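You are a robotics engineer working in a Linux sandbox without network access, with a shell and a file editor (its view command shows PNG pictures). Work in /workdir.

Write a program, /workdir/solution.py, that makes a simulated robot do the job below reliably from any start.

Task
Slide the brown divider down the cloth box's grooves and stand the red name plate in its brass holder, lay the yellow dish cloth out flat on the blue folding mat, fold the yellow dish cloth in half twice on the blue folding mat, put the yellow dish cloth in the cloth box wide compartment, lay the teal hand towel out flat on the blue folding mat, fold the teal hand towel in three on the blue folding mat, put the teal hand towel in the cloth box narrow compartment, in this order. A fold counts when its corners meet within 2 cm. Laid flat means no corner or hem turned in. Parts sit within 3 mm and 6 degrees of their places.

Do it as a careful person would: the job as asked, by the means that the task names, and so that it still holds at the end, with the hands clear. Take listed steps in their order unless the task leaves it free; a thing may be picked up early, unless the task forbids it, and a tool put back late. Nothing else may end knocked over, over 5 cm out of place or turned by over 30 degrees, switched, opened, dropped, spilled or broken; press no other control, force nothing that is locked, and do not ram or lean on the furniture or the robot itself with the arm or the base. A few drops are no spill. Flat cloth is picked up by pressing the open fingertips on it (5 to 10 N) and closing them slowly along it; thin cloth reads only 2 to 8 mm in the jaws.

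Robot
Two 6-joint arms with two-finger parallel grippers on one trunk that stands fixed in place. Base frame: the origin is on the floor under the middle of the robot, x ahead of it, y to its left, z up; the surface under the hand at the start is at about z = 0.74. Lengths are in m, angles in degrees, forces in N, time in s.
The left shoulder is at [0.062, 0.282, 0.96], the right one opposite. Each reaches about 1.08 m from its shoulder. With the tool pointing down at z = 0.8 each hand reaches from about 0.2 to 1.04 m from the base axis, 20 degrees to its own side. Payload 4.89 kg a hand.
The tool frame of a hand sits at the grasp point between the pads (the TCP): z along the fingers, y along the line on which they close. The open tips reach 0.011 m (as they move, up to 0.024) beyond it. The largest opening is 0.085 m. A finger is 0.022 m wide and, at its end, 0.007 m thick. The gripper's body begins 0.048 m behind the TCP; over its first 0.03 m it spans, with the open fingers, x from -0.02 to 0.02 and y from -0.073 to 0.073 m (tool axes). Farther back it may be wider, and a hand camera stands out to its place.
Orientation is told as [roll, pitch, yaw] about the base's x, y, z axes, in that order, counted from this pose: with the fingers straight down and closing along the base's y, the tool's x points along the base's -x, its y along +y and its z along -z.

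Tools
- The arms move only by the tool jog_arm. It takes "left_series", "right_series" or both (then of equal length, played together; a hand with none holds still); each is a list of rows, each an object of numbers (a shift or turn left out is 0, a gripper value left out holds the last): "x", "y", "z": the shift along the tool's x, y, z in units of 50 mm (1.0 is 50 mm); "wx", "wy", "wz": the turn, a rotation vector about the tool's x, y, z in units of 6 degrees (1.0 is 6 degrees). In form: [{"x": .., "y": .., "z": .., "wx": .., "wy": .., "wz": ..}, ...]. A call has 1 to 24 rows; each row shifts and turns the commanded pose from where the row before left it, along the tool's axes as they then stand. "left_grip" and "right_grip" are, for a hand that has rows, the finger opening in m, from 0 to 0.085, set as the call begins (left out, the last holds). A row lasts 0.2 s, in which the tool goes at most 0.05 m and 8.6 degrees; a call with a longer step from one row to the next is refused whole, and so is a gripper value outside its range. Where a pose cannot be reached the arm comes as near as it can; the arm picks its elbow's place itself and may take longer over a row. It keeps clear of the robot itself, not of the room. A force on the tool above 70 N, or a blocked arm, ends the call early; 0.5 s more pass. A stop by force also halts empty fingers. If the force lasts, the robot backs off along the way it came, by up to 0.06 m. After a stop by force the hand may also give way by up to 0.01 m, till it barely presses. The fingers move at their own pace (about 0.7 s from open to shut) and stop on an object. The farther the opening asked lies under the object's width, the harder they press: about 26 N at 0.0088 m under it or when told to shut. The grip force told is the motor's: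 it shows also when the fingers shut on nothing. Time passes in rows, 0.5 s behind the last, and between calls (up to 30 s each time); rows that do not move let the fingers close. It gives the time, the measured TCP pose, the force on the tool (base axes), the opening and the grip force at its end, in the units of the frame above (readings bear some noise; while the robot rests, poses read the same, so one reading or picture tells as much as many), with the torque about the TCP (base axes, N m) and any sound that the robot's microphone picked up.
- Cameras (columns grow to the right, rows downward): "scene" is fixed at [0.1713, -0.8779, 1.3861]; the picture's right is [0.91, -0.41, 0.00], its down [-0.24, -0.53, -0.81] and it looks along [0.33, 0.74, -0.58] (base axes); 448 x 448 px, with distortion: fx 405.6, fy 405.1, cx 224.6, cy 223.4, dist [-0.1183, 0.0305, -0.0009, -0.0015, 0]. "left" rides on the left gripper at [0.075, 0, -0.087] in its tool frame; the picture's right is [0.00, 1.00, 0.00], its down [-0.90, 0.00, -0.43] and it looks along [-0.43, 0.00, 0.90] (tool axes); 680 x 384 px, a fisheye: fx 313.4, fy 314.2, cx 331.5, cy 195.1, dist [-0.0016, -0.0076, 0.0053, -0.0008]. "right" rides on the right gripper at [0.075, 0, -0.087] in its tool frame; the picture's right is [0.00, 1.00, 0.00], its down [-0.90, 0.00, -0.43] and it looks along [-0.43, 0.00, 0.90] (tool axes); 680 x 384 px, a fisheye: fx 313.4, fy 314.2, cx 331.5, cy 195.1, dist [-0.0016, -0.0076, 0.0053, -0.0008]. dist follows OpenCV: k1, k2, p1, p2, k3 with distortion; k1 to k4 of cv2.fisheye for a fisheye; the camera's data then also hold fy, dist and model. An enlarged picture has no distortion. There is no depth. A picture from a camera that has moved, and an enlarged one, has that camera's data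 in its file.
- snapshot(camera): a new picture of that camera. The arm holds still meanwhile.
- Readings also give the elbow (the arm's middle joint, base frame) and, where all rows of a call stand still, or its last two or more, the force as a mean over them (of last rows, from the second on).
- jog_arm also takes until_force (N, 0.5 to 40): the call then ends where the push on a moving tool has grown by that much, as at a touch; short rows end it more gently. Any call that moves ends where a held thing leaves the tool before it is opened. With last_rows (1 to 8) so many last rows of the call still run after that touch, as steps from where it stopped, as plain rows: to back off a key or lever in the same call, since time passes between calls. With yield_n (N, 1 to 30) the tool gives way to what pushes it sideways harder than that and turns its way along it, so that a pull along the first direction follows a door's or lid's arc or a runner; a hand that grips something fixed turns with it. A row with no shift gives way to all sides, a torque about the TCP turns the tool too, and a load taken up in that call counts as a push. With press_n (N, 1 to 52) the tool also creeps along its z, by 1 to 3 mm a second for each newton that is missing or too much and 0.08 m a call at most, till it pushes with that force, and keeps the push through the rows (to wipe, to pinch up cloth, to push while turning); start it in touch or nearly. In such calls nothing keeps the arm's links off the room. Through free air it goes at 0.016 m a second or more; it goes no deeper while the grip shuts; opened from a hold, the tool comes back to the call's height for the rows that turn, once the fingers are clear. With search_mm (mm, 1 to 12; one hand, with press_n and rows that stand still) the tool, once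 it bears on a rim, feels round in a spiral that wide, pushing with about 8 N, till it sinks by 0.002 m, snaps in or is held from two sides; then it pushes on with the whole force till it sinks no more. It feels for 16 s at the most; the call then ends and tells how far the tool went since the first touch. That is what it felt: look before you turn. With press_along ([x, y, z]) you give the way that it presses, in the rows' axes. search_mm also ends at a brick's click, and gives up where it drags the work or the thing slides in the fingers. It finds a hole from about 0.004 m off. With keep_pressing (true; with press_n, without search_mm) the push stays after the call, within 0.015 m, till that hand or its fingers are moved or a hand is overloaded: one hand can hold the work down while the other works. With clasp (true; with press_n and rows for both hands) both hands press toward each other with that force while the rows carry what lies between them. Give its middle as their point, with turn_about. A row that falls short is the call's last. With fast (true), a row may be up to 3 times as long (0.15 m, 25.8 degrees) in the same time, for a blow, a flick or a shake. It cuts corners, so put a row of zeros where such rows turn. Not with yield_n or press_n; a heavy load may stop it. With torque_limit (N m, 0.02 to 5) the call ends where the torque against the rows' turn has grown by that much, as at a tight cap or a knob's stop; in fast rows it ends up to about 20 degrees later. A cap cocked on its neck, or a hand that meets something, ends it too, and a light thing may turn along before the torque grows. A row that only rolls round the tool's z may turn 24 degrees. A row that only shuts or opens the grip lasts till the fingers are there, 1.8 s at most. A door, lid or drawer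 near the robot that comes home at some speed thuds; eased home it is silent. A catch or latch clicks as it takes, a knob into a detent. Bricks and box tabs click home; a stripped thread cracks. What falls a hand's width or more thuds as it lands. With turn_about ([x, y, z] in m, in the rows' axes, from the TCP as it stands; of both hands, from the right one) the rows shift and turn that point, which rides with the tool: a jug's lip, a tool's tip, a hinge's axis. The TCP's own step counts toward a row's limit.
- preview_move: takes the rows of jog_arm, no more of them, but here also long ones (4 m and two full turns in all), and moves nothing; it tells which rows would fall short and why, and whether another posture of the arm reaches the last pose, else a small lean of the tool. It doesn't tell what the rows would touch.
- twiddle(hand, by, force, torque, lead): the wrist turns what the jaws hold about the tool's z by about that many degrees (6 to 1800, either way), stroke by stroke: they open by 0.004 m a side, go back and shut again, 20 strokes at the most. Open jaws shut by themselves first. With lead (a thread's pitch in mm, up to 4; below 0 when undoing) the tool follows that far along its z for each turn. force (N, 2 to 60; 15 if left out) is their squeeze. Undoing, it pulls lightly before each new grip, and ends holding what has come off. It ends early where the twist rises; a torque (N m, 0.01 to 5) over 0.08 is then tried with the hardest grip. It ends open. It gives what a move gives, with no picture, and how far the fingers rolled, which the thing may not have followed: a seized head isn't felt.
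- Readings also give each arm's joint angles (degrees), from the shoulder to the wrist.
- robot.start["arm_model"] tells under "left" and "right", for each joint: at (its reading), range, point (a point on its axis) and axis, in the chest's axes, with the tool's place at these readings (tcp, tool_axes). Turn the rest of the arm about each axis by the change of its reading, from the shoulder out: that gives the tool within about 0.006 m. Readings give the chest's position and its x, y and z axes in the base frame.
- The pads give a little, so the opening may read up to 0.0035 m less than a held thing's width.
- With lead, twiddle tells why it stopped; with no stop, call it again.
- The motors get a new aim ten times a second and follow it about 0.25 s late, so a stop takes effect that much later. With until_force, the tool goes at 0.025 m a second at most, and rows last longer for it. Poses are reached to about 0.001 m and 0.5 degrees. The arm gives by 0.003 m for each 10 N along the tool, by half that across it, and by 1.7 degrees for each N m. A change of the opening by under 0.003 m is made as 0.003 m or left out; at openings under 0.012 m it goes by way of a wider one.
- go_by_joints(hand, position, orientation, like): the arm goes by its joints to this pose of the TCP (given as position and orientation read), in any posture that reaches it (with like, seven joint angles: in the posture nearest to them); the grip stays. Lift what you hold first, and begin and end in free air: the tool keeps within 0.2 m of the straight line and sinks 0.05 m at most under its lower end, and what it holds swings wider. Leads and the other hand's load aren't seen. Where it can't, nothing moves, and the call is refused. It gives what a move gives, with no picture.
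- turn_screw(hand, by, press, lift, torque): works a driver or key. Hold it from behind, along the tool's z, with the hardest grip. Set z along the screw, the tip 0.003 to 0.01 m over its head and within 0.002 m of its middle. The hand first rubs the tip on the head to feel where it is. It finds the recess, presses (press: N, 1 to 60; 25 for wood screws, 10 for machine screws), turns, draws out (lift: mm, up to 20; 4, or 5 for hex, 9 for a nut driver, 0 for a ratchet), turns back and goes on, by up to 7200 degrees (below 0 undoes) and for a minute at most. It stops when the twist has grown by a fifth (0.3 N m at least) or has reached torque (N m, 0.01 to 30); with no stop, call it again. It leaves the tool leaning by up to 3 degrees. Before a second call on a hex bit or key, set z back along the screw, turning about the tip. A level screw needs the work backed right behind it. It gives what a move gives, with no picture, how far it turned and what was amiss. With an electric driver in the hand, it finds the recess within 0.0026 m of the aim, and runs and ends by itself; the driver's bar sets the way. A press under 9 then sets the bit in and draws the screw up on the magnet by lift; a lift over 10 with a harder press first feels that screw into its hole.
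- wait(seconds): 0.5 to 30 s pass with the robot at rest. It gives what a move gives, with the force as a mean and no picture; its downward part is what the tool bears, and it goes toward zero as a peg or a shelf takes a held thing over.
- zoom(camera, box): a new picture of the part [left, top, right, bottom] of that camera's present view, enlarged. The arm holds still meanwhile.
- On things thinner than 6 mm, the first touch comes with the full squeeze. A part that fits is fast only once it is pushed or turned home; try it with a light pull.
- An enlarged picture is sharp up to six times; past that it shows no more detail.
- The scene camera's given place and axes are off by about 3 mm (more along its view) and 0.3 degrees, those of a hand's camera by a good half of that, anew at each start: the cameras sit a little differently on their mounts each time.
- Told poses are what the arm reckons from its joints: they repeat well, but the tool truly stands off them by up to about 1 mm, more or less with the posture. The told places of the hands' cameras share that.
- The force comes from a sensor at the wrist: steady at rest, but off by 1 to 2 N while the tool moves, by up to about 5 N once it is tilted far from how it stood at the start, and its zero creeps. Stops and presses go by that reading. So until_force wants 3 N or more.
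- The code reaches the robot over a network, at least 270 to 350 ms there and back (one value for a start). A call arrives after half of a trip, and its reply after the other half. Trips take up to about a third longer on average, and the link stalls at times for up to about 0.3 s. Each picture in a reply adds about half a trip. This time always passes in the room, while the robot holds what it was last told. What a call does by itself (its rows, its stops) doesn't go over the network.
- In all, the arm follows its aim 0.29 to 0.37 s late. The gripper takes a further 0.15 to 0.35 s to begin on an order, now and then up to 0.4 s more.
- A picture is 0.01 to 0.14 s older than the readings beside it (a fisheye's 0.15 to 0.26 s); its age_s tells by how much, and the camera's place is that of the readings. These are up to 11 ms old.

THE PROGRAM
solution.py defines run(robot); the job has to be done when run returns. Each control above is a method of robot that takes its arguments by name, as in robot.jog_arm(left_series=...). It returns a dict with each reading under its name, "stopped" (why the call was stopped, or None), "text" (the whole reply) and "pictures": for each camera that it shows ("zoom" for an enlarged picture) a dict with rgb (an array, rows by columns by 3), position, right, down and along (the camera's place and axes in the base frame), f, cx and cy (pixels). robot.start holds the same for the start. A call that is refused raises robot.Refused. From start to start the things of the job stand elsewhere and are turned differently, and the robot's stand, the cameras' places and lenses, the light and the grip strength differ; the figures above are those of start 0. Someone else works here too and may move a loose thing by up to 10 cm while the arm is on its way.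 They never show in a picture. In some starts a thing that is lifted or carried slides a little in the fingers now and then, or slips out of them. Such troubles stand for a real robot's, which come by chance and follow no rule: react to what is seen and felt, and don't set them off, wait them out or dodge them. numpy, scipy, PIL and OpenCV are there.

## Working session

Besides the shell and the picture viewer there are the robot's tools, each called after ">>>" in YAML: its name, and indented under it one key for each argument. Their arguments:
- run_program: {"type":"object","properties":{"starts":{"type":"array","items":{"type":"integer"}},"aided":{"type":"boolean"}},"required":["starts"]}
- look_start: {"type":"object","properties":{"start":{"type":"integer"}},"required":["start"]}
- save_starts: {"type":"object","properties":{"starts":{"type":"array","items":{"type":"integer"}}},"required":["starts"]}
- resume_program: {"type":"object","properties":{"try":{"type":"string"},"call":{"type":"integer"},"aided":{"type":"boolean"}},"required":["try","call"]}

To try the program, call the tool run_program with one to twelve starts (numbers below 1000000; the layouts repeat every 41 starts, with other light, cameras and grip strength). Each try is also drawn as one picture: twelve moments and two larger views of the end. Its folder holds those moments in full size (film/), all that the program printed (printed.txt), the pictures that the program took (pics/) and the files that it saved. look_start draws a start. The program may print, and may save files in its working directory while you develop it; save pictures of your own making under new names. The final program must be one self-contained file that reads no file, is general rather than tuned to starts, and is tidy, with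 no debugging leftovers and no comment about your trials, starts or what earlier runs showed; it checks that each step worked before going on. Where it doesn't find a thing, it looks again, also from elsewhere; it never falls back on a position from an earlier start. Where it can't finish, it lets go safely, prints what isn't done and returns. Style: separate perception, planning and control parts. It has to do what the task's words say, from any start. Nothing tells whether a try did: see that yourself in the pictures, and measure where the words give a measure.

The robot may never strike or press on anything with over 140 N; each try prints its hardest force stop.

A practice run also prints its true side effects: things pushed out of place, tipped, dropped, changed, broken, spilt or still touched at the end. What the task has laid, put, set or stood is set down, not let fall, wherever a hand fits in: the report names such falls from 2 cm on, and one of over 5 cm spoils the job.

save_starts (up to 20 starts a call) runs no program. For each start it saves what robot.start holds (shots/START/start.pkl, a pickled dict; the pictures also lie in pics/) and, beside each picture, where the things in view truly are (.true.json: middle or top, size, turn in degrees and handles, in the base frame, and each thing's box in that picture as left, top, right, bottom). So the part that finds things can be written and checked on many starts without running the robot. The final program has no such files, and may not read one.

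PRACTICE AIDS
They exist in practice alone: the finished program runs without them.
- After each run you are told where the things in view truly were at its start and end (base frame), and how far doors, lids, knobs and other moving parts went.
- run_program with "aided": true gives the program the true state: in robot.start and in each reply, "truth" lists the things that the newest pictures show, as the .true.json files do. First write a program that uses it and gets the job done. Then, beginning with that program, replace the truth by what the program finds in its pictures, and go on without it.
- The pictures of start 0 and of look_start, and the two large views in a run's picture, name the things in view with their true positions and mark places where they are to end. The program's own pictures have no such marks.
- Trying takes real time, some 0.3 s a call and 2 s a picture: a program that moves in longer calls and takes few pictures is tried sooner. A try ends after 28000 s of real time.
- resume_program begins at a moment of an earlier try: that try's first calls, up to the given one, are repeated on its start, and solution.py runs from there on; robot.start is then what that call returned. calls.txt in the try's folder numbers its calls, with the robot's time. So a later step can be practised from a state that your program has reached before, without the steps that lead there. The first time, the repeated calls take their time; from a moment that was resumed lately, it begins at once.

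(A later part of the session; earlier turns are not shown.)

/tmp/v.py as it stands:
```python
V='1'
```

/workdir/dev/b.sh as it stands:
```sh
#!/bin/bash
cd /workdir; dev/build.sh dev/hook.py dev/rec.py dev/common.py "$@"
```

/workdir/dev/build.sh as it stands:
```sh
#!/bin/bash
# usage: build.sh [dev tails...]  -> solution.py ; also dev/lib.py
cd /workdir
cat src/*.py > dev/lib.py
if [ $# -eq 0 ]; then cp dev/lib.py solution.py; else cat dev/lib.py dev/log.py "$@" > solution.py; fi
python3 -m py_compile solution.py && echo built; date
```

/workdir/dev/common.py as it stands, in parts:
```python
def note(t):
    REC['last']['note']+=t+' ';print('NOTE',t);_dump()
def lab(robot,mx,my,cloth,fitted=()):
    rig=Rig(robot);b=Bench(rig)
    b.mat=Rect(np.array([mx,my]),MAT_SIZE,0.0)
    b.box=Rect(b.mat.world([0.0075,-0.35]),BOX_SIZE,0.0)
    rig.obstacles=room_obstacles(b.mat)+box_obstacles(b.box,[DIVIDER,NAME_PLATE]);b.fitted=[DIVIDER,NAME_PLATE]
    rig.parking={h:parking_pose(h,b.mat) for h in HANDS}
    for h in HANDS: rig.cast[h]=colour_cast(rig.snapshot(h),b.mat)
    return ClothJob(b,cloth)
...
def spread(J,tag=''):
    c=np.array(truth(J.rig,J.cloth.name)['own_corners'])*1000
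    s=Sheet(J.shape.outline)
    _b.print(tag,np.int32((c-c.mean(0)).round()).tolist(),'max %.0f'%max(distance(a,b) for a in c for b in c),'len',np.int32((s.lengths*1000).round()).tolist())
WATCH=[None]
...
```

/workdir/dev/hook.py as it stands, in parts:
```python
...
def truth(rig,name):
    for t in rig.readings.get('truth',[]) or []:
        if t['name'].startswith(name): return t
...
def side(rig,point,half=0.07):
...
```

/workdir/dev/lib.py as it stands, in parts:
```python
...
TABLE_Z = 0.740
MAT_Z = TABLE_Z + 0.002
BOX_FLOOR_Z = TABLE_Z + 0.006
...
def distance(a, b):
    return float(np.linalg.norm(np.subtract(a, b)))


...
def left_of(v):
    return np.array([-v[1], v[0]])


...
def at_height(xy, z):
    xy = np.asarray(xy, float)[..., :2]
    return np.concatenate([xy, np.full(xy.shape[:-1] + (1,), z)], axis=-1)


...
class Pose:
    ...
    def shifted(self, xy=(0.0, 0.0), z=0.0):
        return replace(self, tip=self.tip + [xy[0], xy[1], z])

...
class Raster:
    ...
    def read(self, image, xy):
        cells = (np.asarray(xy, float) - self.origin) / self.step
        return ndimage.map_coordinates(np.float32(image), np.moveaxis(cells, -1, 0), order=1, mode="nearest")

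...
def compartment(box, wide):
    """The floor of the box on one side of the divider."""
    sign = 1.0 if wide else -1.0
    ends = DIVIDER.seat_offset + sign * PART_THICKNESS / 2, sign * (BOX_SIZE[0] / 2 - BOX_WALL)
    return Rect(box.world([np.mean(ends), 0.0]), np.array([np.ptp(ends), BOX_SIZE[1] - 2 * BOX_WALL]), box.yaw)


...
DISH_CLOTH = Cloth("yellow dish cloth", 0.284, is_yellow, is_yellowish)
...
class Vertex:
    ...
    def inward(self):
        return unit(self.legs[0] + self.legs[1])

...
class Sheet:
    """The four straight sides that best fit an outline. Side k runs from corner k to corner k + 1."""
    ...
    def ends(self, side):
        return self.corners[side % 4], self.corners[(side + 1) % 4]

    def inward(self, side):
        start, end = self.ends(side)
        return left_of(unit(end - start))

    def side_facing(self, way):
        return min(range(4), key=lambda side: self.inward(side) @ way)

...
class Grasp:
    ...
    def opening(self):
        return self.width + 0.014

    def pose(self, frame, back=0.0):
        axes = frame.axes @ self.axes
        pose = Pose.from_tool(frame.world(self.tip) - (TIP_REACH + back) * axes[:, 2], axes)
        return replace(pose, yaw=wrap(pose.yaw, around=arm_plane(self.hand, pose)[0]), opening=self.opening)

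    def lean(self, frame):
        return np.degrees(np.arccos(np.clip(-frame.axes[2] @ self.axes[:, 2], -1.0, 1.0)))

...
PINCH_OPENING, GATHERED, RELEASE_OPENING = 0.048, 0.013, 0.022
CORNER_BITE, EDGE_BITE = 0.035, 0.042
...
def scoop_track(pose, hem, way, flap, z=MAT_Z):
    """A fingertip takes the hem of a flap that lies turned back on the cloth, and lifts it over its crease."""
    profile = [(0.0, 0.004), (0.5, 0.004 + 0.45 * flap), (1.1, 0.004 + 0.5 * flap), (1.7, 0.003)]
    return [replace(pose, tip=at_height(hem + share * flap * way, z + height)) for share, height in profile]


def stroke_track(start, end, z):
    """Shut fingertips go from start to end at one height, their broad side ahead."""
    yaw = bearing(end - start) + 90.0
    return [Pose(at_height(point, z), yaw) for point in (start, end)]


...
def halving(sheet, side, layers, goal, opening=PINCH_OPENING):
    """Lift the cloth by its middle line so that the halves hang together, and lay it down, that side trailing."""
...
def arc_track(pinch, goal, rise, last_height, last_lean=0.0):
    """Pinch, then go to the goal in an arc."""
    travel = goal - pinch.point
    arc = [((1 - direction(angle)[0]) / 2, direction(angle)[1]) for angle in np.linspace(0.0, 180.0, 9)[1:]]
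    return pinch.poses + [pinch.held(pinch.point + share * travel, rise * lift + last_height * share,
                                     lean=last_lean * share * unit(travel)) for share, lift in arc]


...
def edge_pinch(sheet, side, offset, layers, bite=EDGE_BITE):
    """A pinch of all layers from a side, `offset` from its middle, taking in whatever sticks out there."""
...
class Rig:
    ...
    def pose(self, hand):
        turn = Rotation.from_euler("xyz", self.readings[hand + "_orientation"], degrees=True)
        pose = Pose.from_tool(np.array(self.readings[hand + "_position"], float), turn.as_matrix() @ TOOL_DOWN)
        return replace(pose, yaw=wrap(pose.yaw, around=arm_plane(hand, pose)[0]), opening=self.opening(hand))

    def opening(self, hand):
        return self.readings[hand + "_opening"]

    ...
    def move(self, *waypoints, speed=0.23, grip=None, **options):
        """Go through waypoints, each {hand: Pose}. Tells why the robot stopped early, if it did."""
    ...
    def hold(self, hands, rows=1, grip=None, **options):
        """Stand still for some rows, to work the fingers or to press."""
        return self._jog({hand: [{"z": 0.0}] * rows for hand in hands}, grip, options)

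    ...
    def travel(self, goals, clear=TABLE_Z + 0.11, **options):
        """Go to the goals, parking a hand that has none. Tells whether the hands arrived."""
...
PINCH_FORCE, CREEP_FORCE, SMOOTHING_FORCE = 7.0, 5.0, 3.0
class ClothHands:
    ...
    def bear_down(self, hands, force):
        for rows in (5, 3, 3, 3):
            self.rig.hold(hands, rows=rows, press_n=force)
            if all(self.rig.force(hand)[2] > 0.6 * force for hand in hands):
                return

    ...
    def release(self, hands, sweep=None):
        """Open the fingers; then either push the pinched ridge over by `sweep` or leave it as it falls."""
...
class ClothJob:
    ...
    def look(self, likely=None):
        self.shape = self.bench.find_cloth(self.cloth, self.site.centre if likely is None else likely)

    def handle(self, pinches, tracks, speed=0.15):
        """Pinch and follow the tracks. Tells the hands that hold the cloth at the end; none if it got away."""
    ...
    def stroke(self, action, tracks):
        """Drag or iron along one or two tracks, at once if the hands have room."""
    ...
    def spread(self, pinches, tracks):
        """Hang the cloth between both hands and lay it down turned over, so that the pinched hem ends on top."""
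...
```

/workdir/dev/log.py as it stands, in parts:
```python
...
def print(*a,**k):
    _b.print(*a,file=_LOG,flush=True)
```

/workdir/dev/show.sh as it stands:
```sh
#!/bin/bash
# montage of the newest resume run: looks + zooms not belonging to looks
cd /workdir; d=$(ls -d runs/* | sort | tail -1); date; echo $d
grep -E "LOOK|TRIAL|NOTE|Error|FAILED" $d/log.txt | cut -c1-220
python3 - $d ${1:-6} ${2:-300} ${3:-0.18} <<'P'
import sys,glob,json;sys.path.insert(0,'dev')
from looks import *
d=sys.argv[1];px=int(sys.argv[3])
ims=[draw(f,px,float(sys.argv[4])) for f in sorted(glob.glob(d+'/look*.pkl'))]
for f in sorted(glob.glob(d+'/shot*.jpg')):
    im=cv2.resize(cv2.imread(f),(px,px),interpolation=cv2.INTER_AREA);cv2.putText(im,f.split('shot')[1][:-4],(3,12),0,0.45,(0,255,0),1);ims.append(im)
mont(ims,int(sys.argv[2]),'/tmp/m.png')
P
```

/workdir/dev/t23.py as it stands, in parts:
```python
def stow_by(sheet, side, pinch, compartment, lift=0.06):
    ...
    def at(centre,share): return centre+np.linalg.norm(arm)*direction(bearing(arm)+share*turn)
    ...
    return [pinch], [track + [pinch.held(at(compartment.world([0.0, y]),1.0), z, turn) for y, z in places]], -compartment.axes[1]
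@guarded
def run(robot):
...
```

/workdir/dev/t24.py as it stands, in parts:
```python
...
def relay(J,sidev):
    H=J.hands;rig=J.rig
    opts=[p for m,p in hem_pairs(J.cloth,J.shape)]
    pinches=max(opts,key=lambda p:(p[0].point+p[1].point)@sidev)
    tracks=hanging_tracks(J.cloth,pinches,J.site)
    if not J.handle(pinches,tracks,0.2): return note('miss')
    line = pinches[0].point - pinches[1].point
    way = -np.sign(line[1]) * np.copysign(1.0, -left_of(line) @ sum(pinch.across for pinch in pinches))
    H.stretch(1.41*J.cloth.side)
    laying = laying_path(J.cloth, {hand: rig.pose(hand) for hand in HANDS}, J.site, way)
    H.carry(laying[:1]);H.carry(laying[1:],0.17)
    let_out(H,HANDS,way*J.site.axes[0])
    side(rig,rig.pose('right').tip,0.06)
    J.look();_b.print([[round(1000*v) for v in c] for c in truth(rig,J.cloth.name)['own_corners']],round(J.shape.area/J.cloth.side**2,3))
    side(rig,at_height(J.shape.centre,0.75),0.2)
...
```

View /tmp/m.png

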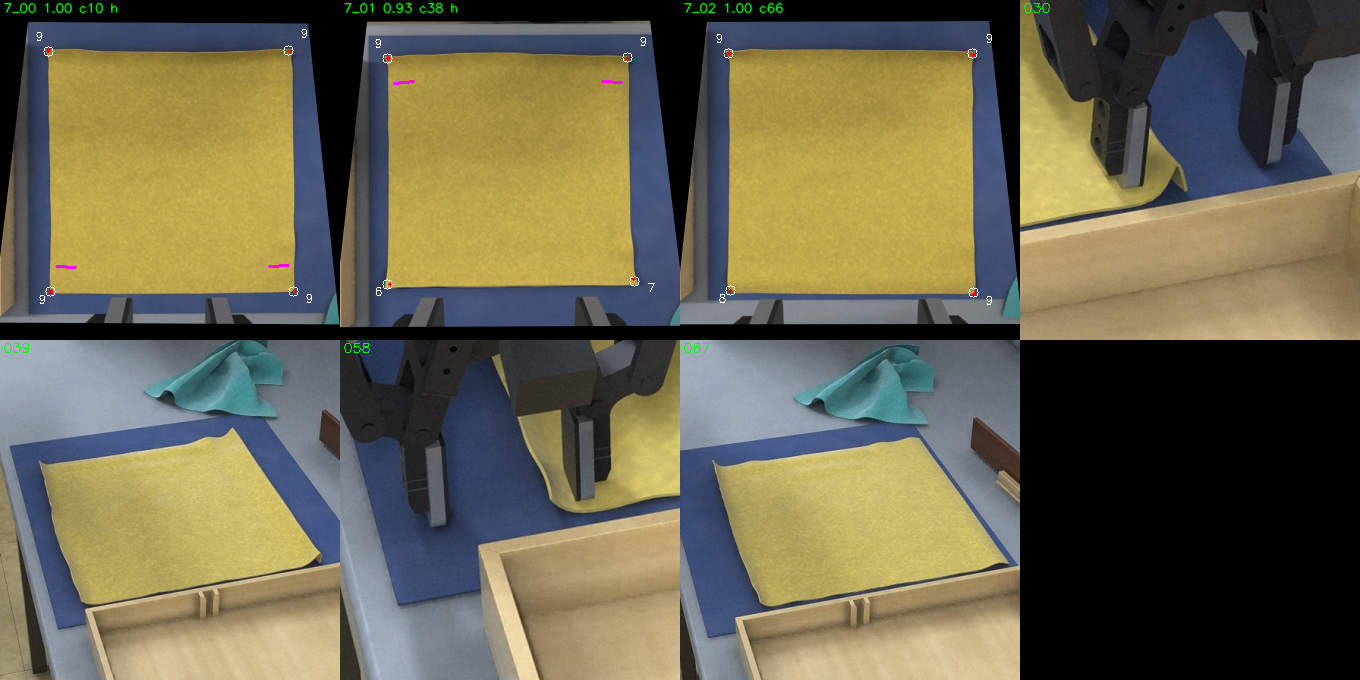

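```bash
cd /workdir && cat > dev/t25.py <<'EOF'
def flip1(sheet, side, open_way, inset, extra, lean):
    along=-left_of(sheet.inward(side))
    offset=np.sign(along@open_way)*(sheet.lengths[side]/2-inset)
    pinch = edge_pinch(sheet, side, offset, 2)
    goal = edge_pinch(sheet, side + 2, -offset, 2, EDGE_BITE + extra).point
    return [pinch], [arc_track(pinch, goal, 0.075, 0.018, lean)], pinch.across
def turn_out2(H,hands,way,z):
    rig=H.rig
    rig.hold(hands, grip={hand: rig.opening(hand) + RELEASE_OPENING for hand in hands})
    poses=[replace(p,lean=p.lean-(p.lean@way)*way) for p in map(rig.pose,hands)]
    tracks = [scoop_track(pose, pose.tip[:2] + RELEASE_OPENING / 2 * way, way, 0.02, z) for pose in poses]
    tracks=[[t[0].shifted(z=0.006)]+t for t in tracks]
    rig.move(*(dict(zip(hands, poses)) for poses in zip(*tracks)), speed=0.04)
    H.bear_down(hands, SMOOTHING_FORCE)
def sp(J,tag):
    c=np.array(truth(J.rig,J.cloth.name)['own_corners'])*1000
    _b.print(tag,np.int32((c-[*c.mean(0)[:2],742]).round()).tolist(),'max %.0f'%max(distance(a,b) for a in c for b in c))
def drag(H,starts,ends,force=3.0):
    rig=H.rig
    if rig.travel({h:p.shifted(z=0.004) for h,p in starts.items()}, clear=TABLE_Z + 0.06, grip=0.0):
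        H.bear_down(starts, force)
        rig.move({h:p.at(rig.pose(h).tip[2]) for h,p in ends.items()},speed=0.02,press_n=force)
@guarded
def run(robot):
    J=lab(robot,0.52,-0.08,DISH_CLOTH);H=J.hands;rig=J.rig;H.second_try=False;WATCH[0]='yellow'
    J.look()
    sheet=Sheet(J.shape.outline);note('fold1')
    p,t,w1=halving(sheet,sheet.side_facing(TOP),1,J.site);hs=J.handle(p,t);hs and H.release(hs,0.03*w1)
    J.look();spread(J,'half')
    sheet=Sheet(J.shape.outline);note('fold2')
    p,t,w=flip1(sheet,sheet.side_facing([0,-1]),-w1,0.08,0.002,45.0)
    hs=J.handle(p,t,0.1);side(rig,rig.pose(hs[0]).tip,0.1)
    turn_out2(H,hs,w,MAT_Z+0.007)
    J.look();spread(J,'quarter');side(rig,at_height(J.shape.centre,0.75),0.1)
    sheet=Sheet(J.shape.outline);note('stow')
    s=sheet.side_facing(-w);comp=compartment(J.bench.box,True)
    p,t,w=stow_by(sheet,s,edge_pinch(sheet,s,0.0,4,0.022),comp)
    hs=J.handle(p,t,0.1);_b.print('open',[rig.opening(h) for h in hs]);hs and rig.hold(hs,grip=0.035)
    J.look(comp.centre);spread(J,'after');side(rig,at_height(J.shape.centre,0.75),0.12)
EOF
python3 - <<'EOF'
s=open('/workdir/dev/t23.py').read();open('/workdir/dev/stowby.py','w').write(s[:s.index('@guarded')])
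EOF
echo "TOP=[-1,0]" > /tmp/v.py; dev/b.sh /tmp/v.py dev/stowby.py dev/t25.py
```

```text
built
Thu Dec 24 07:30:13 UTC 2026
```

>>> resume_program:
  try: "runs/031_start7"
  call: 83
  aided: true

```text
start 7: the program ran to its end; ended at 287 s after 74 calls; force stops 0; side effects: none; picture: runs/048_start7/film.png
truly, at the start (base frame, m): brown divider middle [0.764, -0.137, 0.768], turned -82.0 degrees; red name plate middle [0.823, -0.129, 0.781], turned -82.0 degrees; yellow dish cloth middle [0.465, 0.197, 0.76], its own corners [[0.442, 0.217, 0.741], [0.45, 0.134, 0.741], [0.519, 0.186, 0.741], [0.449, 0.303, 0.741]], 25% lying open; blue folding mat top [0.52, -0.08, 0.742], turned -90.0 degrees; cloth box wide compartment top [0.587, -0.43, 0.746], turned -90.0 degrees; teal hand towel middle [0.685, 0.207, 0.754], its own corners [[0.764, 0.254, 0.779], [0.758, 0.172, 0.741], [0.714, 0.081, 0.743], [0.553, 0.208, 0.741]], 45% lying open; cloth box narrow compartment top [0.433, -0.43, 0.746], turned -90.0 degrees; cloth box middle [0.535, -0.43, 0.758], turned -90.0 degrees; slotted rest middle [0.794, -0.133, 0.749], turned -82.0 degrees
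truly, at the end (base frame, m): brown divider middle [0.764, -0.137, 0.768], turned -82.0 degrees; red name plate middle [0.823, -0.129, 0.781], turned -82.0 degrees; yellow dish cloth middle [0.566, -0.449, 0.752], its own corners [[0.539, -0.357, 0.752], [0.489, -0.465, 0.754], [0.515, -0.36, 0.747], [0.523, -0.344, 0.756]], 32% lying open; blue folding mat top [0.52, -0.08, 0.742], turned -90.0 degrees; cloth box wide compartment top [0.588, -0.43, 0.746], turned -90.0 degrees; teal hand towel middle [0.685, 0.207, 0.754], its own corners [[0.764, 0.254, 0.779], [0.758, 0.172, 0.741], [0.714, 0.081, 0.743], [0.553, 0.209, 0.743]], 45% lying open; cloth box narrow compartment top [0.434, -0.43, 0.746], turned -90.0 degrees; cloth box middle [0.535, -0.43, 0.758], turned -90.0 degrees; slotted rest middle [0.794, -0.133, 0.749], turned -82.0 degrees
truly, parts that move: number thirty-four staff locker door turns from 0 (shut) to 92 (open) degrees: 0 at the start, 0 to 0 on the way, 0 at the end
half [[-14, -137, -3], [12, -148, -2], [-2, 138, -3], [4, 147, 7]] max 295 len [146, 283, 137, 292]
quarter [[24, 42, 0], [-16, -131, -4], [-8, 37, -4], [-1, 51, 8]] max 183 len [147, 149, 139, 211]
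open [0.0019]
after [[22, 24, 0], [-28, -84, 2], [-2, 22, -5], [6, 38, 4]] max 126 len [167, 176, 150, 202]
```

```bash
cd /workdir && dev/show.sh 4 340 0.17 >/dev/null
```

```text
(no output)
```

View /tmp/m.png

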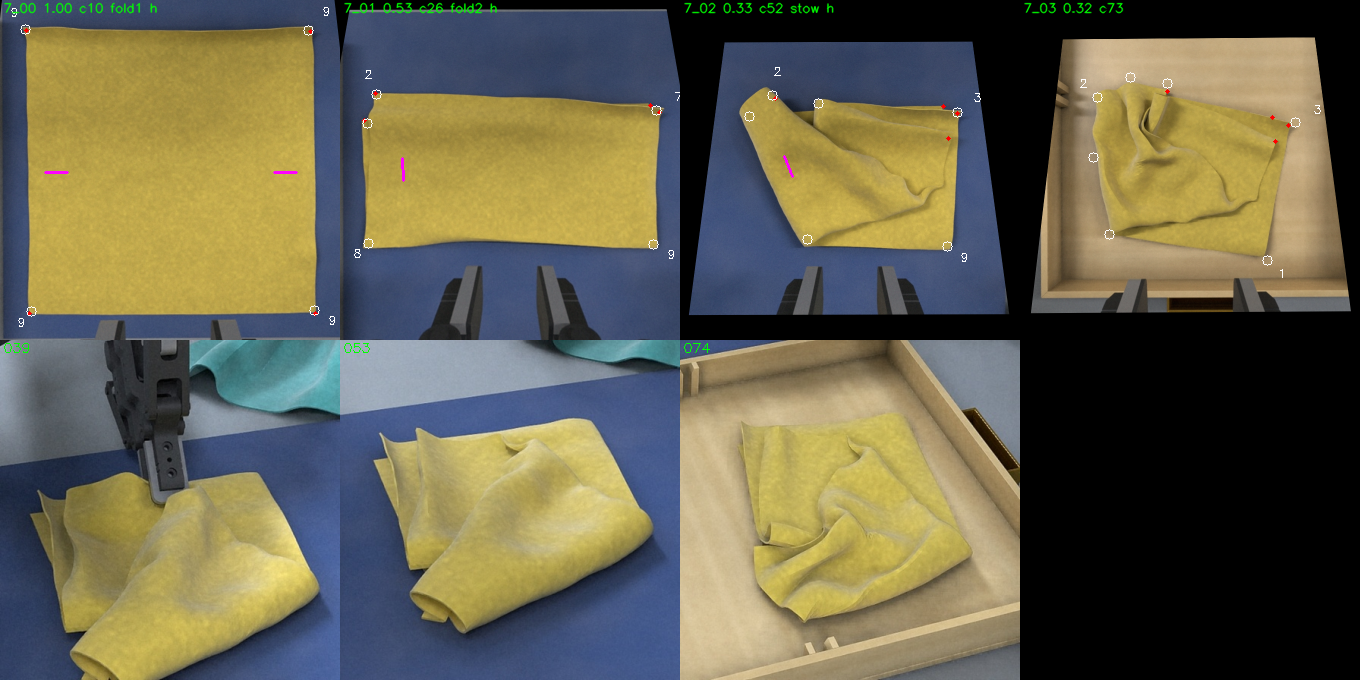

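```bash
cd /workdir && cat dev/cl.py; python3 dev/cl.py runs/048_start7/log.txt 11 42
```

```text
import sys,re
# corner log: python3 dev/cl.py log first last
a,b=int(sys.argv[2]),int(sys.argv[3]);n=0;last=''
for l in open(sys.argv[1]):
    m=re.match(r'\s+#(\d+) jog (\d+) rows real \S+ clock (\S+) (\{.*?\}) (.*)',l)
    if m:
        n=int(m[1]);s='#%d'%n+('P' if 'press' in m[4] else '')
        for h in re.findall(r"\('[lr]'.*?\], [-0-9.e]+, [-0-9.e]+, [-0-9.e]+\)",m[5]):
            h=eval(h)
            if h[1][2]<0.9: s+=' %s %.0f %.0f %.1f F%.0f o%.1f'%(h[0],h[1][0]*1000,h[1][1]*1000,h[1][2]*1000-742,h[4][2],h[5]*1000)
    elif a<=n<=b:
        if l.startswith('   C'):
            if l!=last and ' o' in s: print(s,'|',l[5:].strip())
            last=l
        elif not l.startswith('LOOK'): print(l.rstrip()[:150])
#11 l 530 17 7.2 F1 o48.0 r 528 -210 5.7 F1 o48.3 | 386,-241,11 669,-238,1 669,48,1 387,43,11
#14P l 529 17 1.5 F12 o12.0 r 529 -211 1.4 F11 o11.5 | 396,-239,11 652,-238,1 652,50,1 404,47,11
#15 l 528 18 1.5 F13 o3.2 r 527 -211 1.0 F66 o2.4 | 395,-238,11 642,-241,1 652,46,1 406,47,11
#16 l 567 16 5.5 F0 o1.9 r 566 -212 6.0 F1 o2.4 | 427,-233,1 454,-244,2 439,42,1 446,51,11
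ACT handle 2 ['left', 'right']
NOTE fold2
#32P l 503 -221 -0.9 F6 o41.6 | 427,-233,1 455,-244,2 439,42,1 446,51,11
#33P l 504 -215 0.2 F6 o32.0 | 428,-233,2 461,-241,9 439,42,1 446,51,11
#34P l 504 -210 0.9 F6 o22.1 | 431,-233,11 465,-236,14 439,42,1 446,51,11
#35P l 503 -205 1.6 F6 o12.8 | 433,-231,17 470,-232,5 439,42,1 446,51,11
#36 l 503 -204 1.7 F7 o9.1 | 434,-227,25 471,-231,1 439,42,1 446,51,11
#37 l 515 8 14.7 F1 o9.1 | 472,41,5 431,-128,1 439,42,1 446,51,11
ACT handle 1 ['left']
#40 l 515 8 15.3 F2 o31.2 | 471,42,5 431,-128,1 439,42,1 446,52,11
#41 l 514 53 9.7 F1 o31.2 | 471,47,4 431,-126,1 439,42,1 446,56,12
```

```bash
cd /workdir && grep -E "^  #(11|12|13|14|15|31|32|36) " runs/048_start7/log.txt | cut -c1-420; sed -n '94,99p' runs/048_start7/calls.txt | cut -c1-300; for d in runs/031_start*; do grep -A1 -E "NOTE (fold2|stow)" -B1 $d/log.txt | grep -E "^LOOK" | head -1 | cut -c1-230; done
```

```text
  #11 jog 15 rows real 3.6 clock 166.9 {'left_grip': 0.048, 'right_grip': 0.048} ('l', [0.5298, 0.0168, 0.7492], -89.9, [-0.3, -0.0], [0.4, -0.1, 1.0], 0.048, 0.0, 0.03) ('r', [0.5281, -0.2098, 0.7477], 90.1, [-0.1, -0.0], [0.8, -0.7, 1.2], 0.0483, 0.0, 0.1)  
  #12 jog 5 rows real 2.6 clock 168.9 {'press_n': 7.0} ('l', [0.5302, 0.0168, 0.7413], -89.9, [-0.4, 0.1], [0.2, 0.3, 1.2], 0.048, 0.0, -0.03) ('r', [0.5282, -0.2099, 0.7418], 90.0, [-0.1, 0.0], [0.4, 0.2, 1.2], 0.0483, 0.0, -0.02)  
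  #13 jog 3 rows real 3.1 clock 170.6 {'press_n': 7.0} ('l', [0.5302, 0.0168, 0.7407], -90.0, [-0.2, -0.0], [-1.1, 1.4, 8.1], 0.048, 0.9, 0.03) ('r', [0.5285, -0.2099, 0.7404], 90.1, [-0.1, -0.0], [-0.1, -0.5, 6.1], 0.0488, 0.7, 0.01)  
  #14 jog 1 rows real 5.1 clock 172.5 {'left_grip': 0.012999999999999998, 'right_grip': 0.012999999999999998, 'press_n': 7.0} ('l', [0.5288, 0.0173, 0.7435], -89.9, [-0.1, 0.2], [-1.0, 1.5, 11.8], 0.012, 2.7, 0.04) ('r', [0.5291, -0.2107, 0.7434], 89.7, [-0.1, -0.2], [1.8, 0.2, 11.2], 0.0115, 1.8, 0.07)  
  #15 jog 1 rows real 15.4 clock 178.4 {'left_grip': 0.0, 'right_grip': 0.0} ('l', [0.5277, 0.0175, 0.7435], -89.9, [-0.0, 0.2], [-5.0, 0.2, 12.7], 0.0032, 6.3, 0.1) ('r', [0.5274, -0.2111, 0.743], 89.6, [0.2, -0.2], [-22.3, -4.6, 65.9], 0.0024, 9.1, -0.14)  
  #31 jog 3 rows real 2.7 clock 209.8 {'press_n': 5.0} ('l', [0.5024, -0.2265, 0.7399], 0.9, [0.1, -1.3], [-1.3, 0.1, 4.6], 0.0504, 1.3, 0.17)  
  #32 jog 2 rows real 3.5 clock 211.8 {'left_grip': 0.04075, 'press_n': 5.0} ('l', [0.5028, -0.2209, 0.7411], 1.6, [-0.0, -1.9], [-1.7, -1.3, 6.3], 0.0416, 0.8, 0.06)  
  #36 jog 1 rows real 6.3 clock 219.1 {'left_grip': 0.0} ('l', [0.5035, -0.2044, 0.7437], 1.5, [-0.2, -4.1], [1.6, -2.6, 6.8], 0.0091, 40.0, 0.01)  
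94 166.9 s jog_arm
95 168.9 s jog_arm
96 170.6 s jog_arm
97 172.5 s jog_arm
98 178.4 s jog_arm
99 183.7 s jog_arm
LOOK 6 y call 156 area 0.510 len [285. 141. 284. 149.] cd [ 3. -1.  5. 18.] sd [3. 2. 8. 6.] ([[0.383, 0.031, 0.743], [0.665, 0.035, 0.743], [0.651, 0.037, 0.746], [0.371, 0.019, 0.75]], 0.52, 0.757)
LOOK 3 t call 92 area 0.325 len [ 81. 242.  78. 251.] cd [ 4. -0.  1.  2.] sd [1. 1. 1. 1.] ([[0.413, -0.029, 0.743], [0.415, -0.278, 0.743], [0.485, -0.274, 0.761], [0.477, -0.031, 0.764]], 0.35, 0.764)
LOOK 7 y call 186 area 0.396 len [280. 125. 239. 127.] cd [ 7.  9.  5. 10.] sd [ 3.  6. 12.  6.] ([[0.488, -0.101, 0.743], [0.502, -0.068, 0.766], [0.741, -0.108, 0.769], [0.744, -0.178, 0.755]], 0.41, 0.779)
LOOK 9 t call 217 area 0.319 len [ 77. 246.  78. 248.] cd [3. 2. 3. 1.] sd [1. 0. 0. 1.] ([[0.46, -0.288, 0.743], [0.423, -0.051, 0.752], [0.483, -0.031, 0.761], [0.526, -0.27, 0.764]], 0.34, 0.764)
LOOK 3 t call 106 area 0.327 len [ 79. 242.  80. 250.] cd [ 3.  1. -0.  3.] sd [1. 1. 2. 1.] ([[0.493, 0.1, 0.743], [0.498, -0.147, 0.743], [0.568, -0.145, 0.761], [0.552, 0.098, 0.763]], 0.35, 0.763)
LOOK 4 y call 102 area 0.490 len [280. 143. 279. 140.] cd [2. 0. 8. 2.] sd [2. 2. 3. 0.] ([[0.811, -0.016, 0.743], [0.527, -0.016, 0.743], [0.528, -0.017, 0.745], [0.8, -0.024, 0.766]], 0.5, 0.766)
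LOOK 6 t call 135 area 0.320 len [ 78. 244.  78. 249.] cd [2. 4. 5. 7.] sd [2. 1. 2. 1.] ([[0.518, -0.019, 0.743], [0.584, -0.031, 0.769], [0.574, -0.268, 0.764], [0.506, -0.263, 0.747]], 0.34, 0.769)
LOOK 3 t call 89 area 0.326 len [ 78. 246.  80. 246.] cd [1. 0. 2. 2.] sd [1. 1. 1. 1.] ([[0.558, -0.124, 0.743], [0.558, 0.124, 0.743], [0.624, 0.122, 0.759], [0.622, -0.119, 0.764]], 0.34, 0.764)
LOOK 3 y call 97 area 0.494 len [279. 142. 283. 140.] cd [-1.  1.  2.  5.] sd [1. 1. 1. 1.] ([[0.37, -0.018, 0.743], [0.657, -0.017, 0.743], [0.658, -0.016, 0.745], [0.378, -0.019, 0.758]], 0.51, 0.758)
LOOK 9 y call 215 area 0.499 len [287. 145. 287. 137.] cd [-1.  4. 12. 13.] sd [ 3.  6. 11.  1.] ([[0.703, 0.124, 0.743], [0.716, 0.111, 0.762], [0.439, 0.129, 0.761], [0.436, 0.117, 0.749]], 0.5, 0.763)
```

```bash
cd /workdir && cat > dev/op.py <<'EOF'
import sys,re,glob
for d in sys.argv[1:]:
    prev=None;out=[]
    L=[l for l in open(d+'/log.txt')]
    J=[]
    for l in L:
        m=re.match(r'\s+#(\d+) jog (\d+) rows real (\S+) clock (\S+) (\{.*?\}) (.*)',l)
        if m:
            hs=[eval(h) for h in re.findall(r"\('[lr]'.*?\], [-0-9.e]+, [-0-9.e]+, [-0-9.e]+\)",m[6])]
            J.append((int(m[1]),float(m[4]),eval(m[5]),hs))
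        elif l.startswith('NOTE'): J.append(l.split()[1])
    K=[j for j in J]
    for i,j in enumerate(K):
        if isinstance(j,str): out.append(j);continue
        if i and not isinstance(K[i-1],str) and 'press_n' in K[i-1][2] and any(v==0.0 for k,v in j[2].items() if 'grip' in k) and K[i-1][3][0][5]<0.02 and j[3][0][1][2]<0.76:
            nxt=K[i+1] if i+1<len(K) and not isinstance(K[i+1],str) else None
            out.append('['+' '.join('%.1f/%.0f/F%.0f'%(h[5]*1000,h[6],h[4][2]) for h in j[3])+' %.1fs>'%(j[1]-K[i-1][1])+(' '.join('%.1f/%.0f'%(h[5]*1000,h[6]) for h in nxt[3]) if nxt else '')+']')
    print(d[5:],' '.join(out))
EOF
python3 dev/op.py runs/03[3-9]* runs/04*
```

```text
033_start17 
033_start19 
033_start20 
033_start21 
033_start23 
033_start24 
033_start25 
033_start26 
033_start27 
033_start28 
033_start29 
033_start34 
034_start19 
034_start20 
034_start21 
034_start23 
034_start24 
034_start25 
034_start26 
034_start34 
035_start17 
035_start18 
035_start19 
035_start20 
035_start21 
035_start27 
035_start29 
035_start34 
036_start7 fold2 [2.9/42/F14 4.0/42/F5 2.2s>2.9/42 4.0/41] stow [6.4/22/F9 6.0s>4.5/14]
037_start7 
038_start7 fold2 [4.8/27/F7 7.2/30/F12 2.0s>4.5/26 4.5/42]
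039_start7 [3.2/8/F6 6.0s>2.4/5] [0.0/34/F1 1.7s>0.0/34 2.4/5]
040_start7 fold2 [5.1/26/F4 4.8/42/F7 2.4s>4.8/25 4.8/42]
041_start7 
042_start7 
043_start7 fold2 [4.0/9/F6 4.5/42/F7 6.0s>4.0/8 4.5/42]
044_start7 fold2 [4.5/42/F7 1.9s>4.0/42]
045_start7 stow [9.1/41/F5 1.6s>9.1/40]
046_start7 stow [6.7/17/F11 6.0s>1.9/42]
047_start7 [2.4/42/F6 2.4/42/F7 1.9s>1.9/42 2.4/42] [1.6/42/F2 1.6/42/F1 2.4s>1.6/42 1.6/42]
048_start7 fold1 [3.2/6/F13 2.4/9/F66 5.9s>1.9/42 2.4/9] fold2 [9.1/40/F7 1.9s>9.1/40] stow [1.9/42/F4 1.8s>1.9/41]
```

```bash
cd /workdir && python3 - <<'EOF'
s=open('dev/t25.py').read()
open('dev/flipfn.py','w').write(s[:s.index('@guarded')]+'''
def flip2(sheet, side, extra, lean, rise=0.11):
    offsets = (sheet.lengths[side] / 2 - 0.018) * np.array([-1.0, 1.0])
    pinches = [edge_pinch(sheet, side, offset, 1, CORNER_BITE) for offset in offsets]
    goals = [edge_pinch(sheet, side + 2, -offset, 1, CORNER_BITE + extra).point for offset in offsets]
    return pinches, [arc_track(pinch, goal, rise, 0.013, lean) for pinch, goal in zip(pinches, goals)], pinches[0].across
def spread(J,tag=''):
    c=np.array(truth(J.rig,J.cloth.name)['own_corners'])*1000
    s=Sheet(J.shape.outline)
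    z0=c[:,2].min()-1
    near=[min(distance(a,b) for b in c if b is not a and distance(a,b)>0) for a in c]
    _b.print(tag,np.int32((c-[*c.mean(0)[:2],z0]).round()).tolist(),'max %.0f'%max(distance(a,b) for a in c for b in c),'pair %.0f'%max(near),'len',np.int32((s.lengths*1000).round()).tolist())
''')
EOF
cat > dev/t26.py <<'EOF'
@guarded
def run(robot):
    J=lab(robot,0.52,-0.08,DISH_CLOTH);H=J.hands;rig=J.rig;H.second_try=False;WATCH[0]='yellow'
    J.look()
    sheet=Sheet(J.shape.outline);note('fold1')
    p,t,w1=flip2(sheet,sheet.side_facing([-1,0]),0.004,30.0);hs=J.handle(p,t,0.12);side(rig,rig.pose('right').tip,0.1)
    turn_out2(H,hs,w1,MAT_Z+0.003)
    J.look();spread(J,'half');side(rig,at_height(J.shape.centre,0.75),0.16)
    sheet=Sheet(J.shape.outline);note('fold2')
    p,t,w=flip1(sheet,sheet.side_facing([0,-1]),w1,0.062,0.002,35.0)
    hs=J.handle(p,t,0.1);_b.print('open',[rig.opening(h) for h in hs])
    turn_out2(H,hs,w,MAT_Z+0.007)
    J.look();spread(J,'quarter');side(rig,at_height(J.shape.centre,0.75),0.1)
    sheet=Sheet(J.shape.outline);note('stow')
    s=sheet.side_facing(-w);comp=compartment(J.bench.box,True)
    p,t,w=stow_by(sheet,s,edge_pinch(sheet,s,0.0,4,0.022),comp)
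    hs=J.handle(p,t,0.1);_b.print('open',[rig.opening(h) for h in hs]);hs and rig.hold(hs,grip=0.035)
    J.look(comp.centre);spread(J,'after');side(rig,at_height(J.shape.centre,0.75),0.12)
EOF
dev/b.sh dev/stowby.py dev/flipfn.py dev/t26.py
```

```text
built
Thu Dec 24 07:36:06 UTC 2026
```

>>> resume_program:
  try: "runs/031_start7"
  call: 83
  aided: true

```text
start 7: the program ran to its end; ended at 296 s after 82 calls; force stops 0; side effects: none; picture: runs/049_start7/film.png
truly, at the start (base frame, m): brown divider middle [0.764, -0.137, 0.768], turned -82.0 degrees; red name plate middle [0.823, -0.129, 0.781], turned -82.0 degrees; yellow dish cloth middle [0.465, 0.197, 0.76], its own corners [[0.442, 0.217, 0.741], [0.45, 0.134, 0.741], [0.519, 0.186, 0.741], [0.449, 0.303, 0.741]], 25% lying open; blue folding mat top [0.52, -0.08, 0.742], turned -90.0 degrees; cloth box wide compartment top [0.587, -0.43, 0.746], turned -90.0 degrees; teal hand towel middle [0.685, 0.207, 0.754], its own corners [[0.764, 0.254, 0.779], [0.758, 0.172, 0.741], [0.714, 0.081, 0.743], [0.553, 0.208, 0.741]], 45% lying open; cloth box narrow compartment top [0.433, -0.43, 0.746], turned -90.0 degrees; cloth box middle [0.535, -0.43, 0.758], turned -90.0 degrees; slotted rest middle [0.794, -0.133, 0.749], turned -82.0 degrees
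truly, at the end (base frame, m): brown divider middle [0.764, -0.137, 0.768], turned -82.0 degrees; red name plate middle [0.823, -0.129, 0.781], turned -82.0 degrees; yellow dish cloth middle [0.587, -0.462, 0.754], its own corners [[0.647, -0.387, 0.758], [0.649, -0.397, 0.762], [0.644, -0.392, 0.747], [0.656, -0.395, 0.749]], 24% lying open; blue folding mat top [0.52, -0.08, 0.742], turned -90.0 degrees; cloth box wide compartment top [0.588, -0.43, 0.746], turned -90.0 degrees; teal hand towel middle [0.685, 0.207, 0.754], its own corners [[0.764, 0.254, 0.779], [0.758, 0.172, 0.741], [0.714, 0.081, 0.743], [0.553, 0.209, 0.743]], 45% lying open; cloth box narrow compartment top [0.434, -0.43, 0.746], turned -90.0 degrees; cloth box middle [0.535, -0.43, 0.758], turned -90.0 degrees; slotted rest middle [0.794, -0.133, 0.749], turned -82.0 degrees
truly, parts that move: number thirty-four staff locker door turns from 0 (shut) to 92 (open) degrees: 0 at the start, 0 to 0 on the way, 0 at the end
half [[-2, -136, 1], [-6, -142, 1], [-2, 144, 1], [12, 134, 2]] max 287 pair 18 len [125, 297, 138, 275]
open [0.0064]
quarter [[-5, 10, 15], [-7, 2, 25], [-2, -1, 1], [13, -10, 2]] max 33 pair 18 len [126, 142, 132, 131]
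open [0.0032]
after [[-2, 6, 12], [0, -4, 16], [-5, 1, 1], [7, -2, 3]] max 17 pair 13 len [138, 164, 162, 141]
```

```bash
cd /workdir && dev/show.sh 4 340 0.17 >/dev/null; python3 dev/op.py runs/049*
```

```text
049_start7 fold1 [1.9/42/F8 1.6/42/F4 2.1s>1.9/42 1.6/42] fold2 [7.2/36/F6 1.7s>6.4/31] stow [7.2/35/F8 1.7s>3.2/41]
```

View /tmp/m.png

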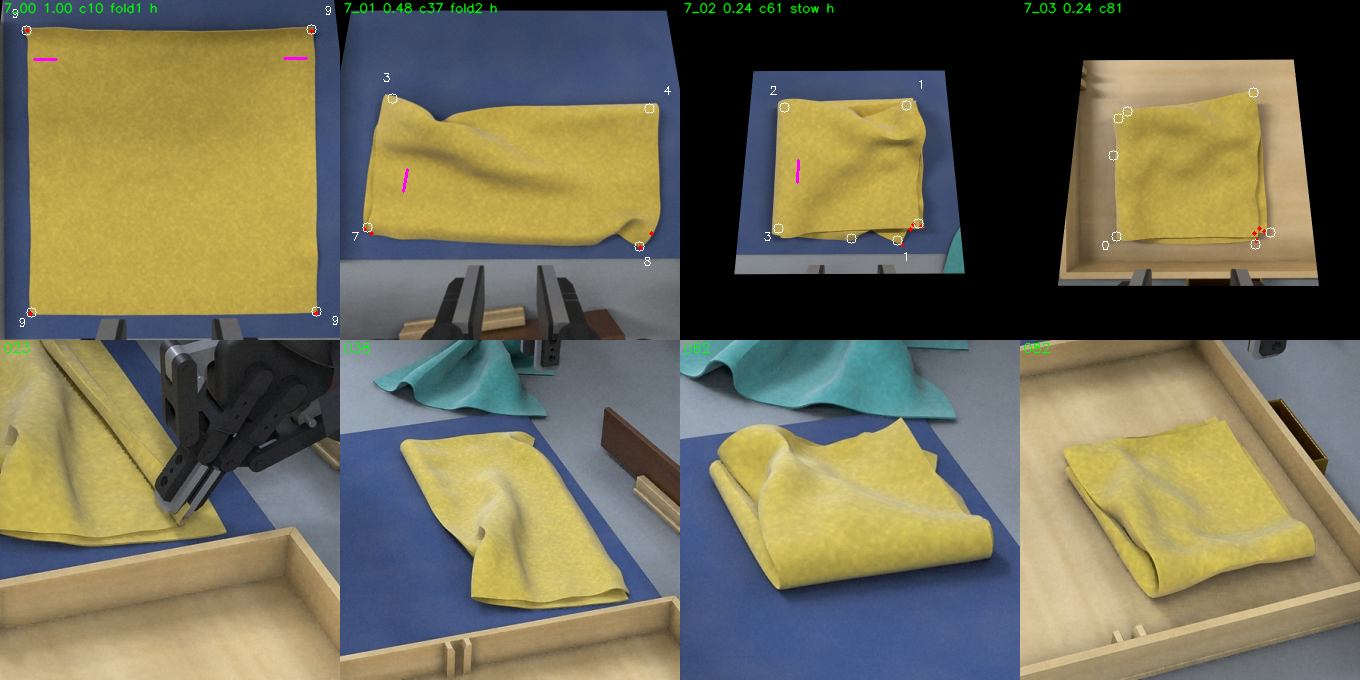

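```bash
cd /workdir && python3 dev/cl.py runs/049_start7/log.txt 17 75
```

```text
#17P l 406 27 0.3 F6 o28.5 r 408 -223 0.3 F13 o25.9 | 399,-240,15 669,-238,1 669,48,1 393,43,14
#18P l 410 26 0.9 F9 o18.9 r 411 -223 0.7 F7 o20.0 | 408,-240,13 669,-238,1 669,48,1 405,43,15
#19P l 414 27 1.0 F3 o12.8 r 415 -223 0.8 F17 o12.5 | 419,-238,12 669,-238,1 669,48,1 412,42,14
#20 l 416 26 1.3 F8 o1.9 r 416 -223 1.1 F4 o1.6 | 416,-238,12 669,-238,1 669,48,1 415,42,14
#21 l 635 30 11.1 F1 o1.9 r 636 -218 10.7 F1 o1.6 | 642,-233,21 665,-239,1 669,48,1 642,46,23
ACT handle 2 ['left', 'right']
#24 l 634 30 11.1 F-0 o24.0 r 636 -218 10.4 F1 o23.7 | 637,-226,29 665,-239,1 669,48,1 632,47,28
#25 l 679 30 5.1 F1 o24.0 r 681 -218 5.9 F1 o23.7 | 669,-231,2 665,-239,1 669,48,1 683,37,3
#26P l 679 30 2.5 F3 o24.0 r 680 -218 4.2 F2 o23.7 | 669,-232,2 665,-239,1 669,48,1 683,36,1
#27P l 679 30 2.5 F3 o24.0 r 681 -218 3.0 F1 o23.7 | 670,-231,2 665,-239,1 669,48,1 683,36,1
#28P l 679 30 2.5 F3 o24.0 r 681 -218 2.3 F2 o23.7 | 669,-231,2 665,-239,1 669,48,1 683,36,1
#29P l 679 30 2.5 F3 o24.0 r 681 -218 2.0 F3 o23.7 | 669,-231,1 665,-239,1 669,48,1 683,36,1
NOTE fold2
#42P l 614 -213 -0.8 F8 o41.3 | 669,-232,2 664,-238,1 669,48,1 683,37,2
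#43P l 614 -208 0.2 F6 o31.7 | 668,-231,3 662,-238,1 669,48,1 683,37,2
#44P l 615 -202 0.8 F6 o21.6 | 666,-231,4 658,-236,1 669,48,1 683,37,2
#45P l 615 -198 1.4 F6 o12.5 | 664,-230,15 654,-232,7 669,48,1 683,37,2
#46 l 615 -198 1.6 F6 o7.2 | 666,-225,23 654,-230,8 669,48,1 683,37,2
#47 l 612 17 15.6 F0 o6.4 | 652,57,27 658,-2,28 669,48,1 684,39,1
ACT handle 1 ['left']
#48 l 612 17 15.6 F1 o28.5 | 658,59,20 660,30,42 669,48,1 684,39,1
#49 l 619 62 10.5 F1 o28.5 | 665,59,14 663,52,26 669,48,1 684,39,1
#50P l 619 62 7.5 F1 o28.5 | 665,59,14 664,51,25 669,48,1 684,39,2
#51P l 619 61 6.8 F1 o28.5 | 665,59,14 664,51,26 669,48,1 684,39,1
#52P l 618 62 5.9 F1 o28.5 | 665,59,14 663,51,26 669,48,1 684,39,1
#53P l 620 61 5.1 F2 o28.5 | 666,59,15 663,51,28 669,48,1 684,39,2
NOTE stow
#63 r 610 -74 9.6 F0 o29.6 | 666,59,14 665,52,24 669,48,1 684,39,2
#68P r 612 -67 2.1 F3 o16.8 | 666,59,14 665,53,24 669,48,1 684,39,2
#69P r 612 -65 2.2 F4 o13.6 | 666,60,14 665,53,24 669,48,1 684,39,2
#70 r 612 -63 4.7 F8 o7.2 | 666,60,14 664,53,24 669,48,1 684,39,2
#71 r 593 -428 40.4 F0 o3.2 | 648,-314,17 650,-324,20 644,-318,5 657,-321,8
#72 r 592 -506 14.6 F8 o3.2 | 647,-387,16 649,-397,20 643,-392,5 655,-395,7
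ACT handle 1 ['right']
#73 r 592 -506 15.6 F1 o35.2 | 647,-387,15 649,-397,20 644,-392,5 656,-395,7
```

```bash
cd /workdir && cat > dev/t27.py <<'EOF'
def tug(J,w,w1,dist,z):
    sheet=Sheet(J.shape.outline)
    p=sheet.centre+0.0*w+0.04*w1
    J.stroke(lambda a,b:drag(J.hands,a,b),[stroke_track(p,p+dist*w,z+0.005)])
@guarded
def run(robot):
    J=lab(robot,0.52,-0.08,DISH_CLOTH);H=J.hands;rig=J.rig;H.second_try=False;WATCH[0]='yellow'
    J.look();w1=np.array([0,1.0])
    sheet=Sheet(J.shape.outline);note('fold2')
    p,t,w=flip1(sheet,sheet.side_facing([1,0]),w1,0.068,0.0,35.0)
    hs=J.handle(p,t,0.1);_b.print('open',[rig.opening(h) for h in hs])
    turn_out2(H,hs,w,MAT_Z+0.007)
    J.look();spread(J,'quarter');side(rig,at_height(J.shape.centre,0.75),0.1)
    tug(J,w,w1,0.008,MAT_Z)
    J.look();spread(J,'tugged')
    sheet=Sheet(J.shape.outline);note('stow')
    s=sheet.side_facing(-w);comp=compartment(J.bench.box,True)
    p,t,w=stow_by(sheet,s,edge_pinch(sheet,s,0.0,4,0.022),comp)
    hs=J.handle(p,t,0.1);_b.print('open',[rig.opening(h) for h in hs]);hs and rig.hold(hs,grip=0.035)
    J.look(comp.centre);spread(J,'after')
    tug(J,-w,np.array([1.0,0]),0.01,BOX_FLOOR_Z)
    J.look(comp.centre);spread(J,'tugged');side(rig,at_height(J.shape.centre,0.75),0.12)
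EOF
dev/b.sh dev/stowby.py dev/flipfn.py dev/t27.py
```

```text
built
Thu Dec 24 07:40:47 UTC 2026
```

>>> resume_program:
  try: "runs/031_start7"
  call: 97
  aided: true

```text
start 7: the program ran to its end; ended at 324 s after 81 calls; force stops 0; side effects: none; picture: runs/050_start7/film.png
truly, at the start (base frame, m): brown divider middle [0.764, -0.137, 0.768], turned -82.0 degrees; red name plate middle [0.823, -0.129, 0.781], turned -82.0 degrees; yellow dish cloth middle [0.465, 0.197, 0.76], its own corners [[0.442, 0.217, 0.741], [0.45, 0.134, 0.741], [0.519, 0.186, 0.741], [0.449, 0.303, 0.741]], 25% lying open; blue folding mat top [0.52, -0.08, 0.742], turned -90.0 degrees; cloth box wide compartment top [0.587, -0.43, 0.746], turned -90.0 degrees; teal hand towel middle [0.685, 0.207, 0.754], its own corners [[0.764, 0.254, 0.779], [0.758, 0.172, 0.741], [0.714, 0.081, 0.743], [0.553, 0.208, 0.741]], 45% lying open; cloth box narrow compartment top [0.433, -0.43, 0.746], turned -90.0 degrees; cloth box middle [0.535, -0.43, 0.758], turned -90.0 degrees; slotted rest middle [0.794, -0.133, 0.749], turned -82.0 degrees
truly, at the end (base frame, m): brown divider middle [0.764, -0.137, 0.768], turned -82.0 degrees; red name plate middle [0.823, -0.129, 0.781], turned -82.0 degrees; yellow dish cloth middle [0.587, -0.454, 0.751], its own corners [[0.65, -0.38, 0.747], [0.649, -0.391, 0.759], [0.642, -0.376, 0.763], [0.652, -0.388, 0.755]], 26% lying open; blue folding mat top [0.52, -0.08, 0.742], turned -90.0 degrees; cloth box wide compartment top [0.588, -0.43, 0.746], turned -90.0 degrees; teal hand towel middle [0.685, 0.207, 0.754], its own corners [[0.764, 0.254, 0.779], [0.758, 0.172, 0.741], [0.714, 0.081, 0.743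], [0.553, 0.209, 0.743]], 45% lying open; cloth box narrow compartment top [0.434, -0.43, 0.746], turned -90.0 degrees; cloth box middle [0.535, -0.43, 0.758], turned -90.0 degrees; slotted rest middle [0.794, -0.133, 0.749], turned -82.0 degrees
open [0.004]
quarter [[-1, 4, 1], [7, 2, 16], [-13, -10, 18], [7, 3, 10]] max 25 pair 23 len [136, 140, 150, 143]
tugged [[2, 5, 1], [2, -1, 15], [-12, -8, 16], [8, 4, 9]] max 24 pair 15 len [135, 140, 149, 143]
open [0.0083]
after [[2, 6, 1], [2, -8, 14], [-6, 6, 19], [4, -4, 10]] max 20 pair 17 len [152, 153, 159, 152]
tugged [[2, 4, 1], [1, -7, 13], [-6, 8, 17], [4, -4, 9]] max 18 pair 17 len [150, 154, 160, 153]
```

```bash
cd /workdir && dev/show.sh 4 340 0.12 >/dev/null; python3 dev/op.py runs/050*
```

```text
050_start7 fold2 [4.0/42/F7 1.9s>4.0/42] stow [9.9/40/F8 2.2s>8.3/35]
```

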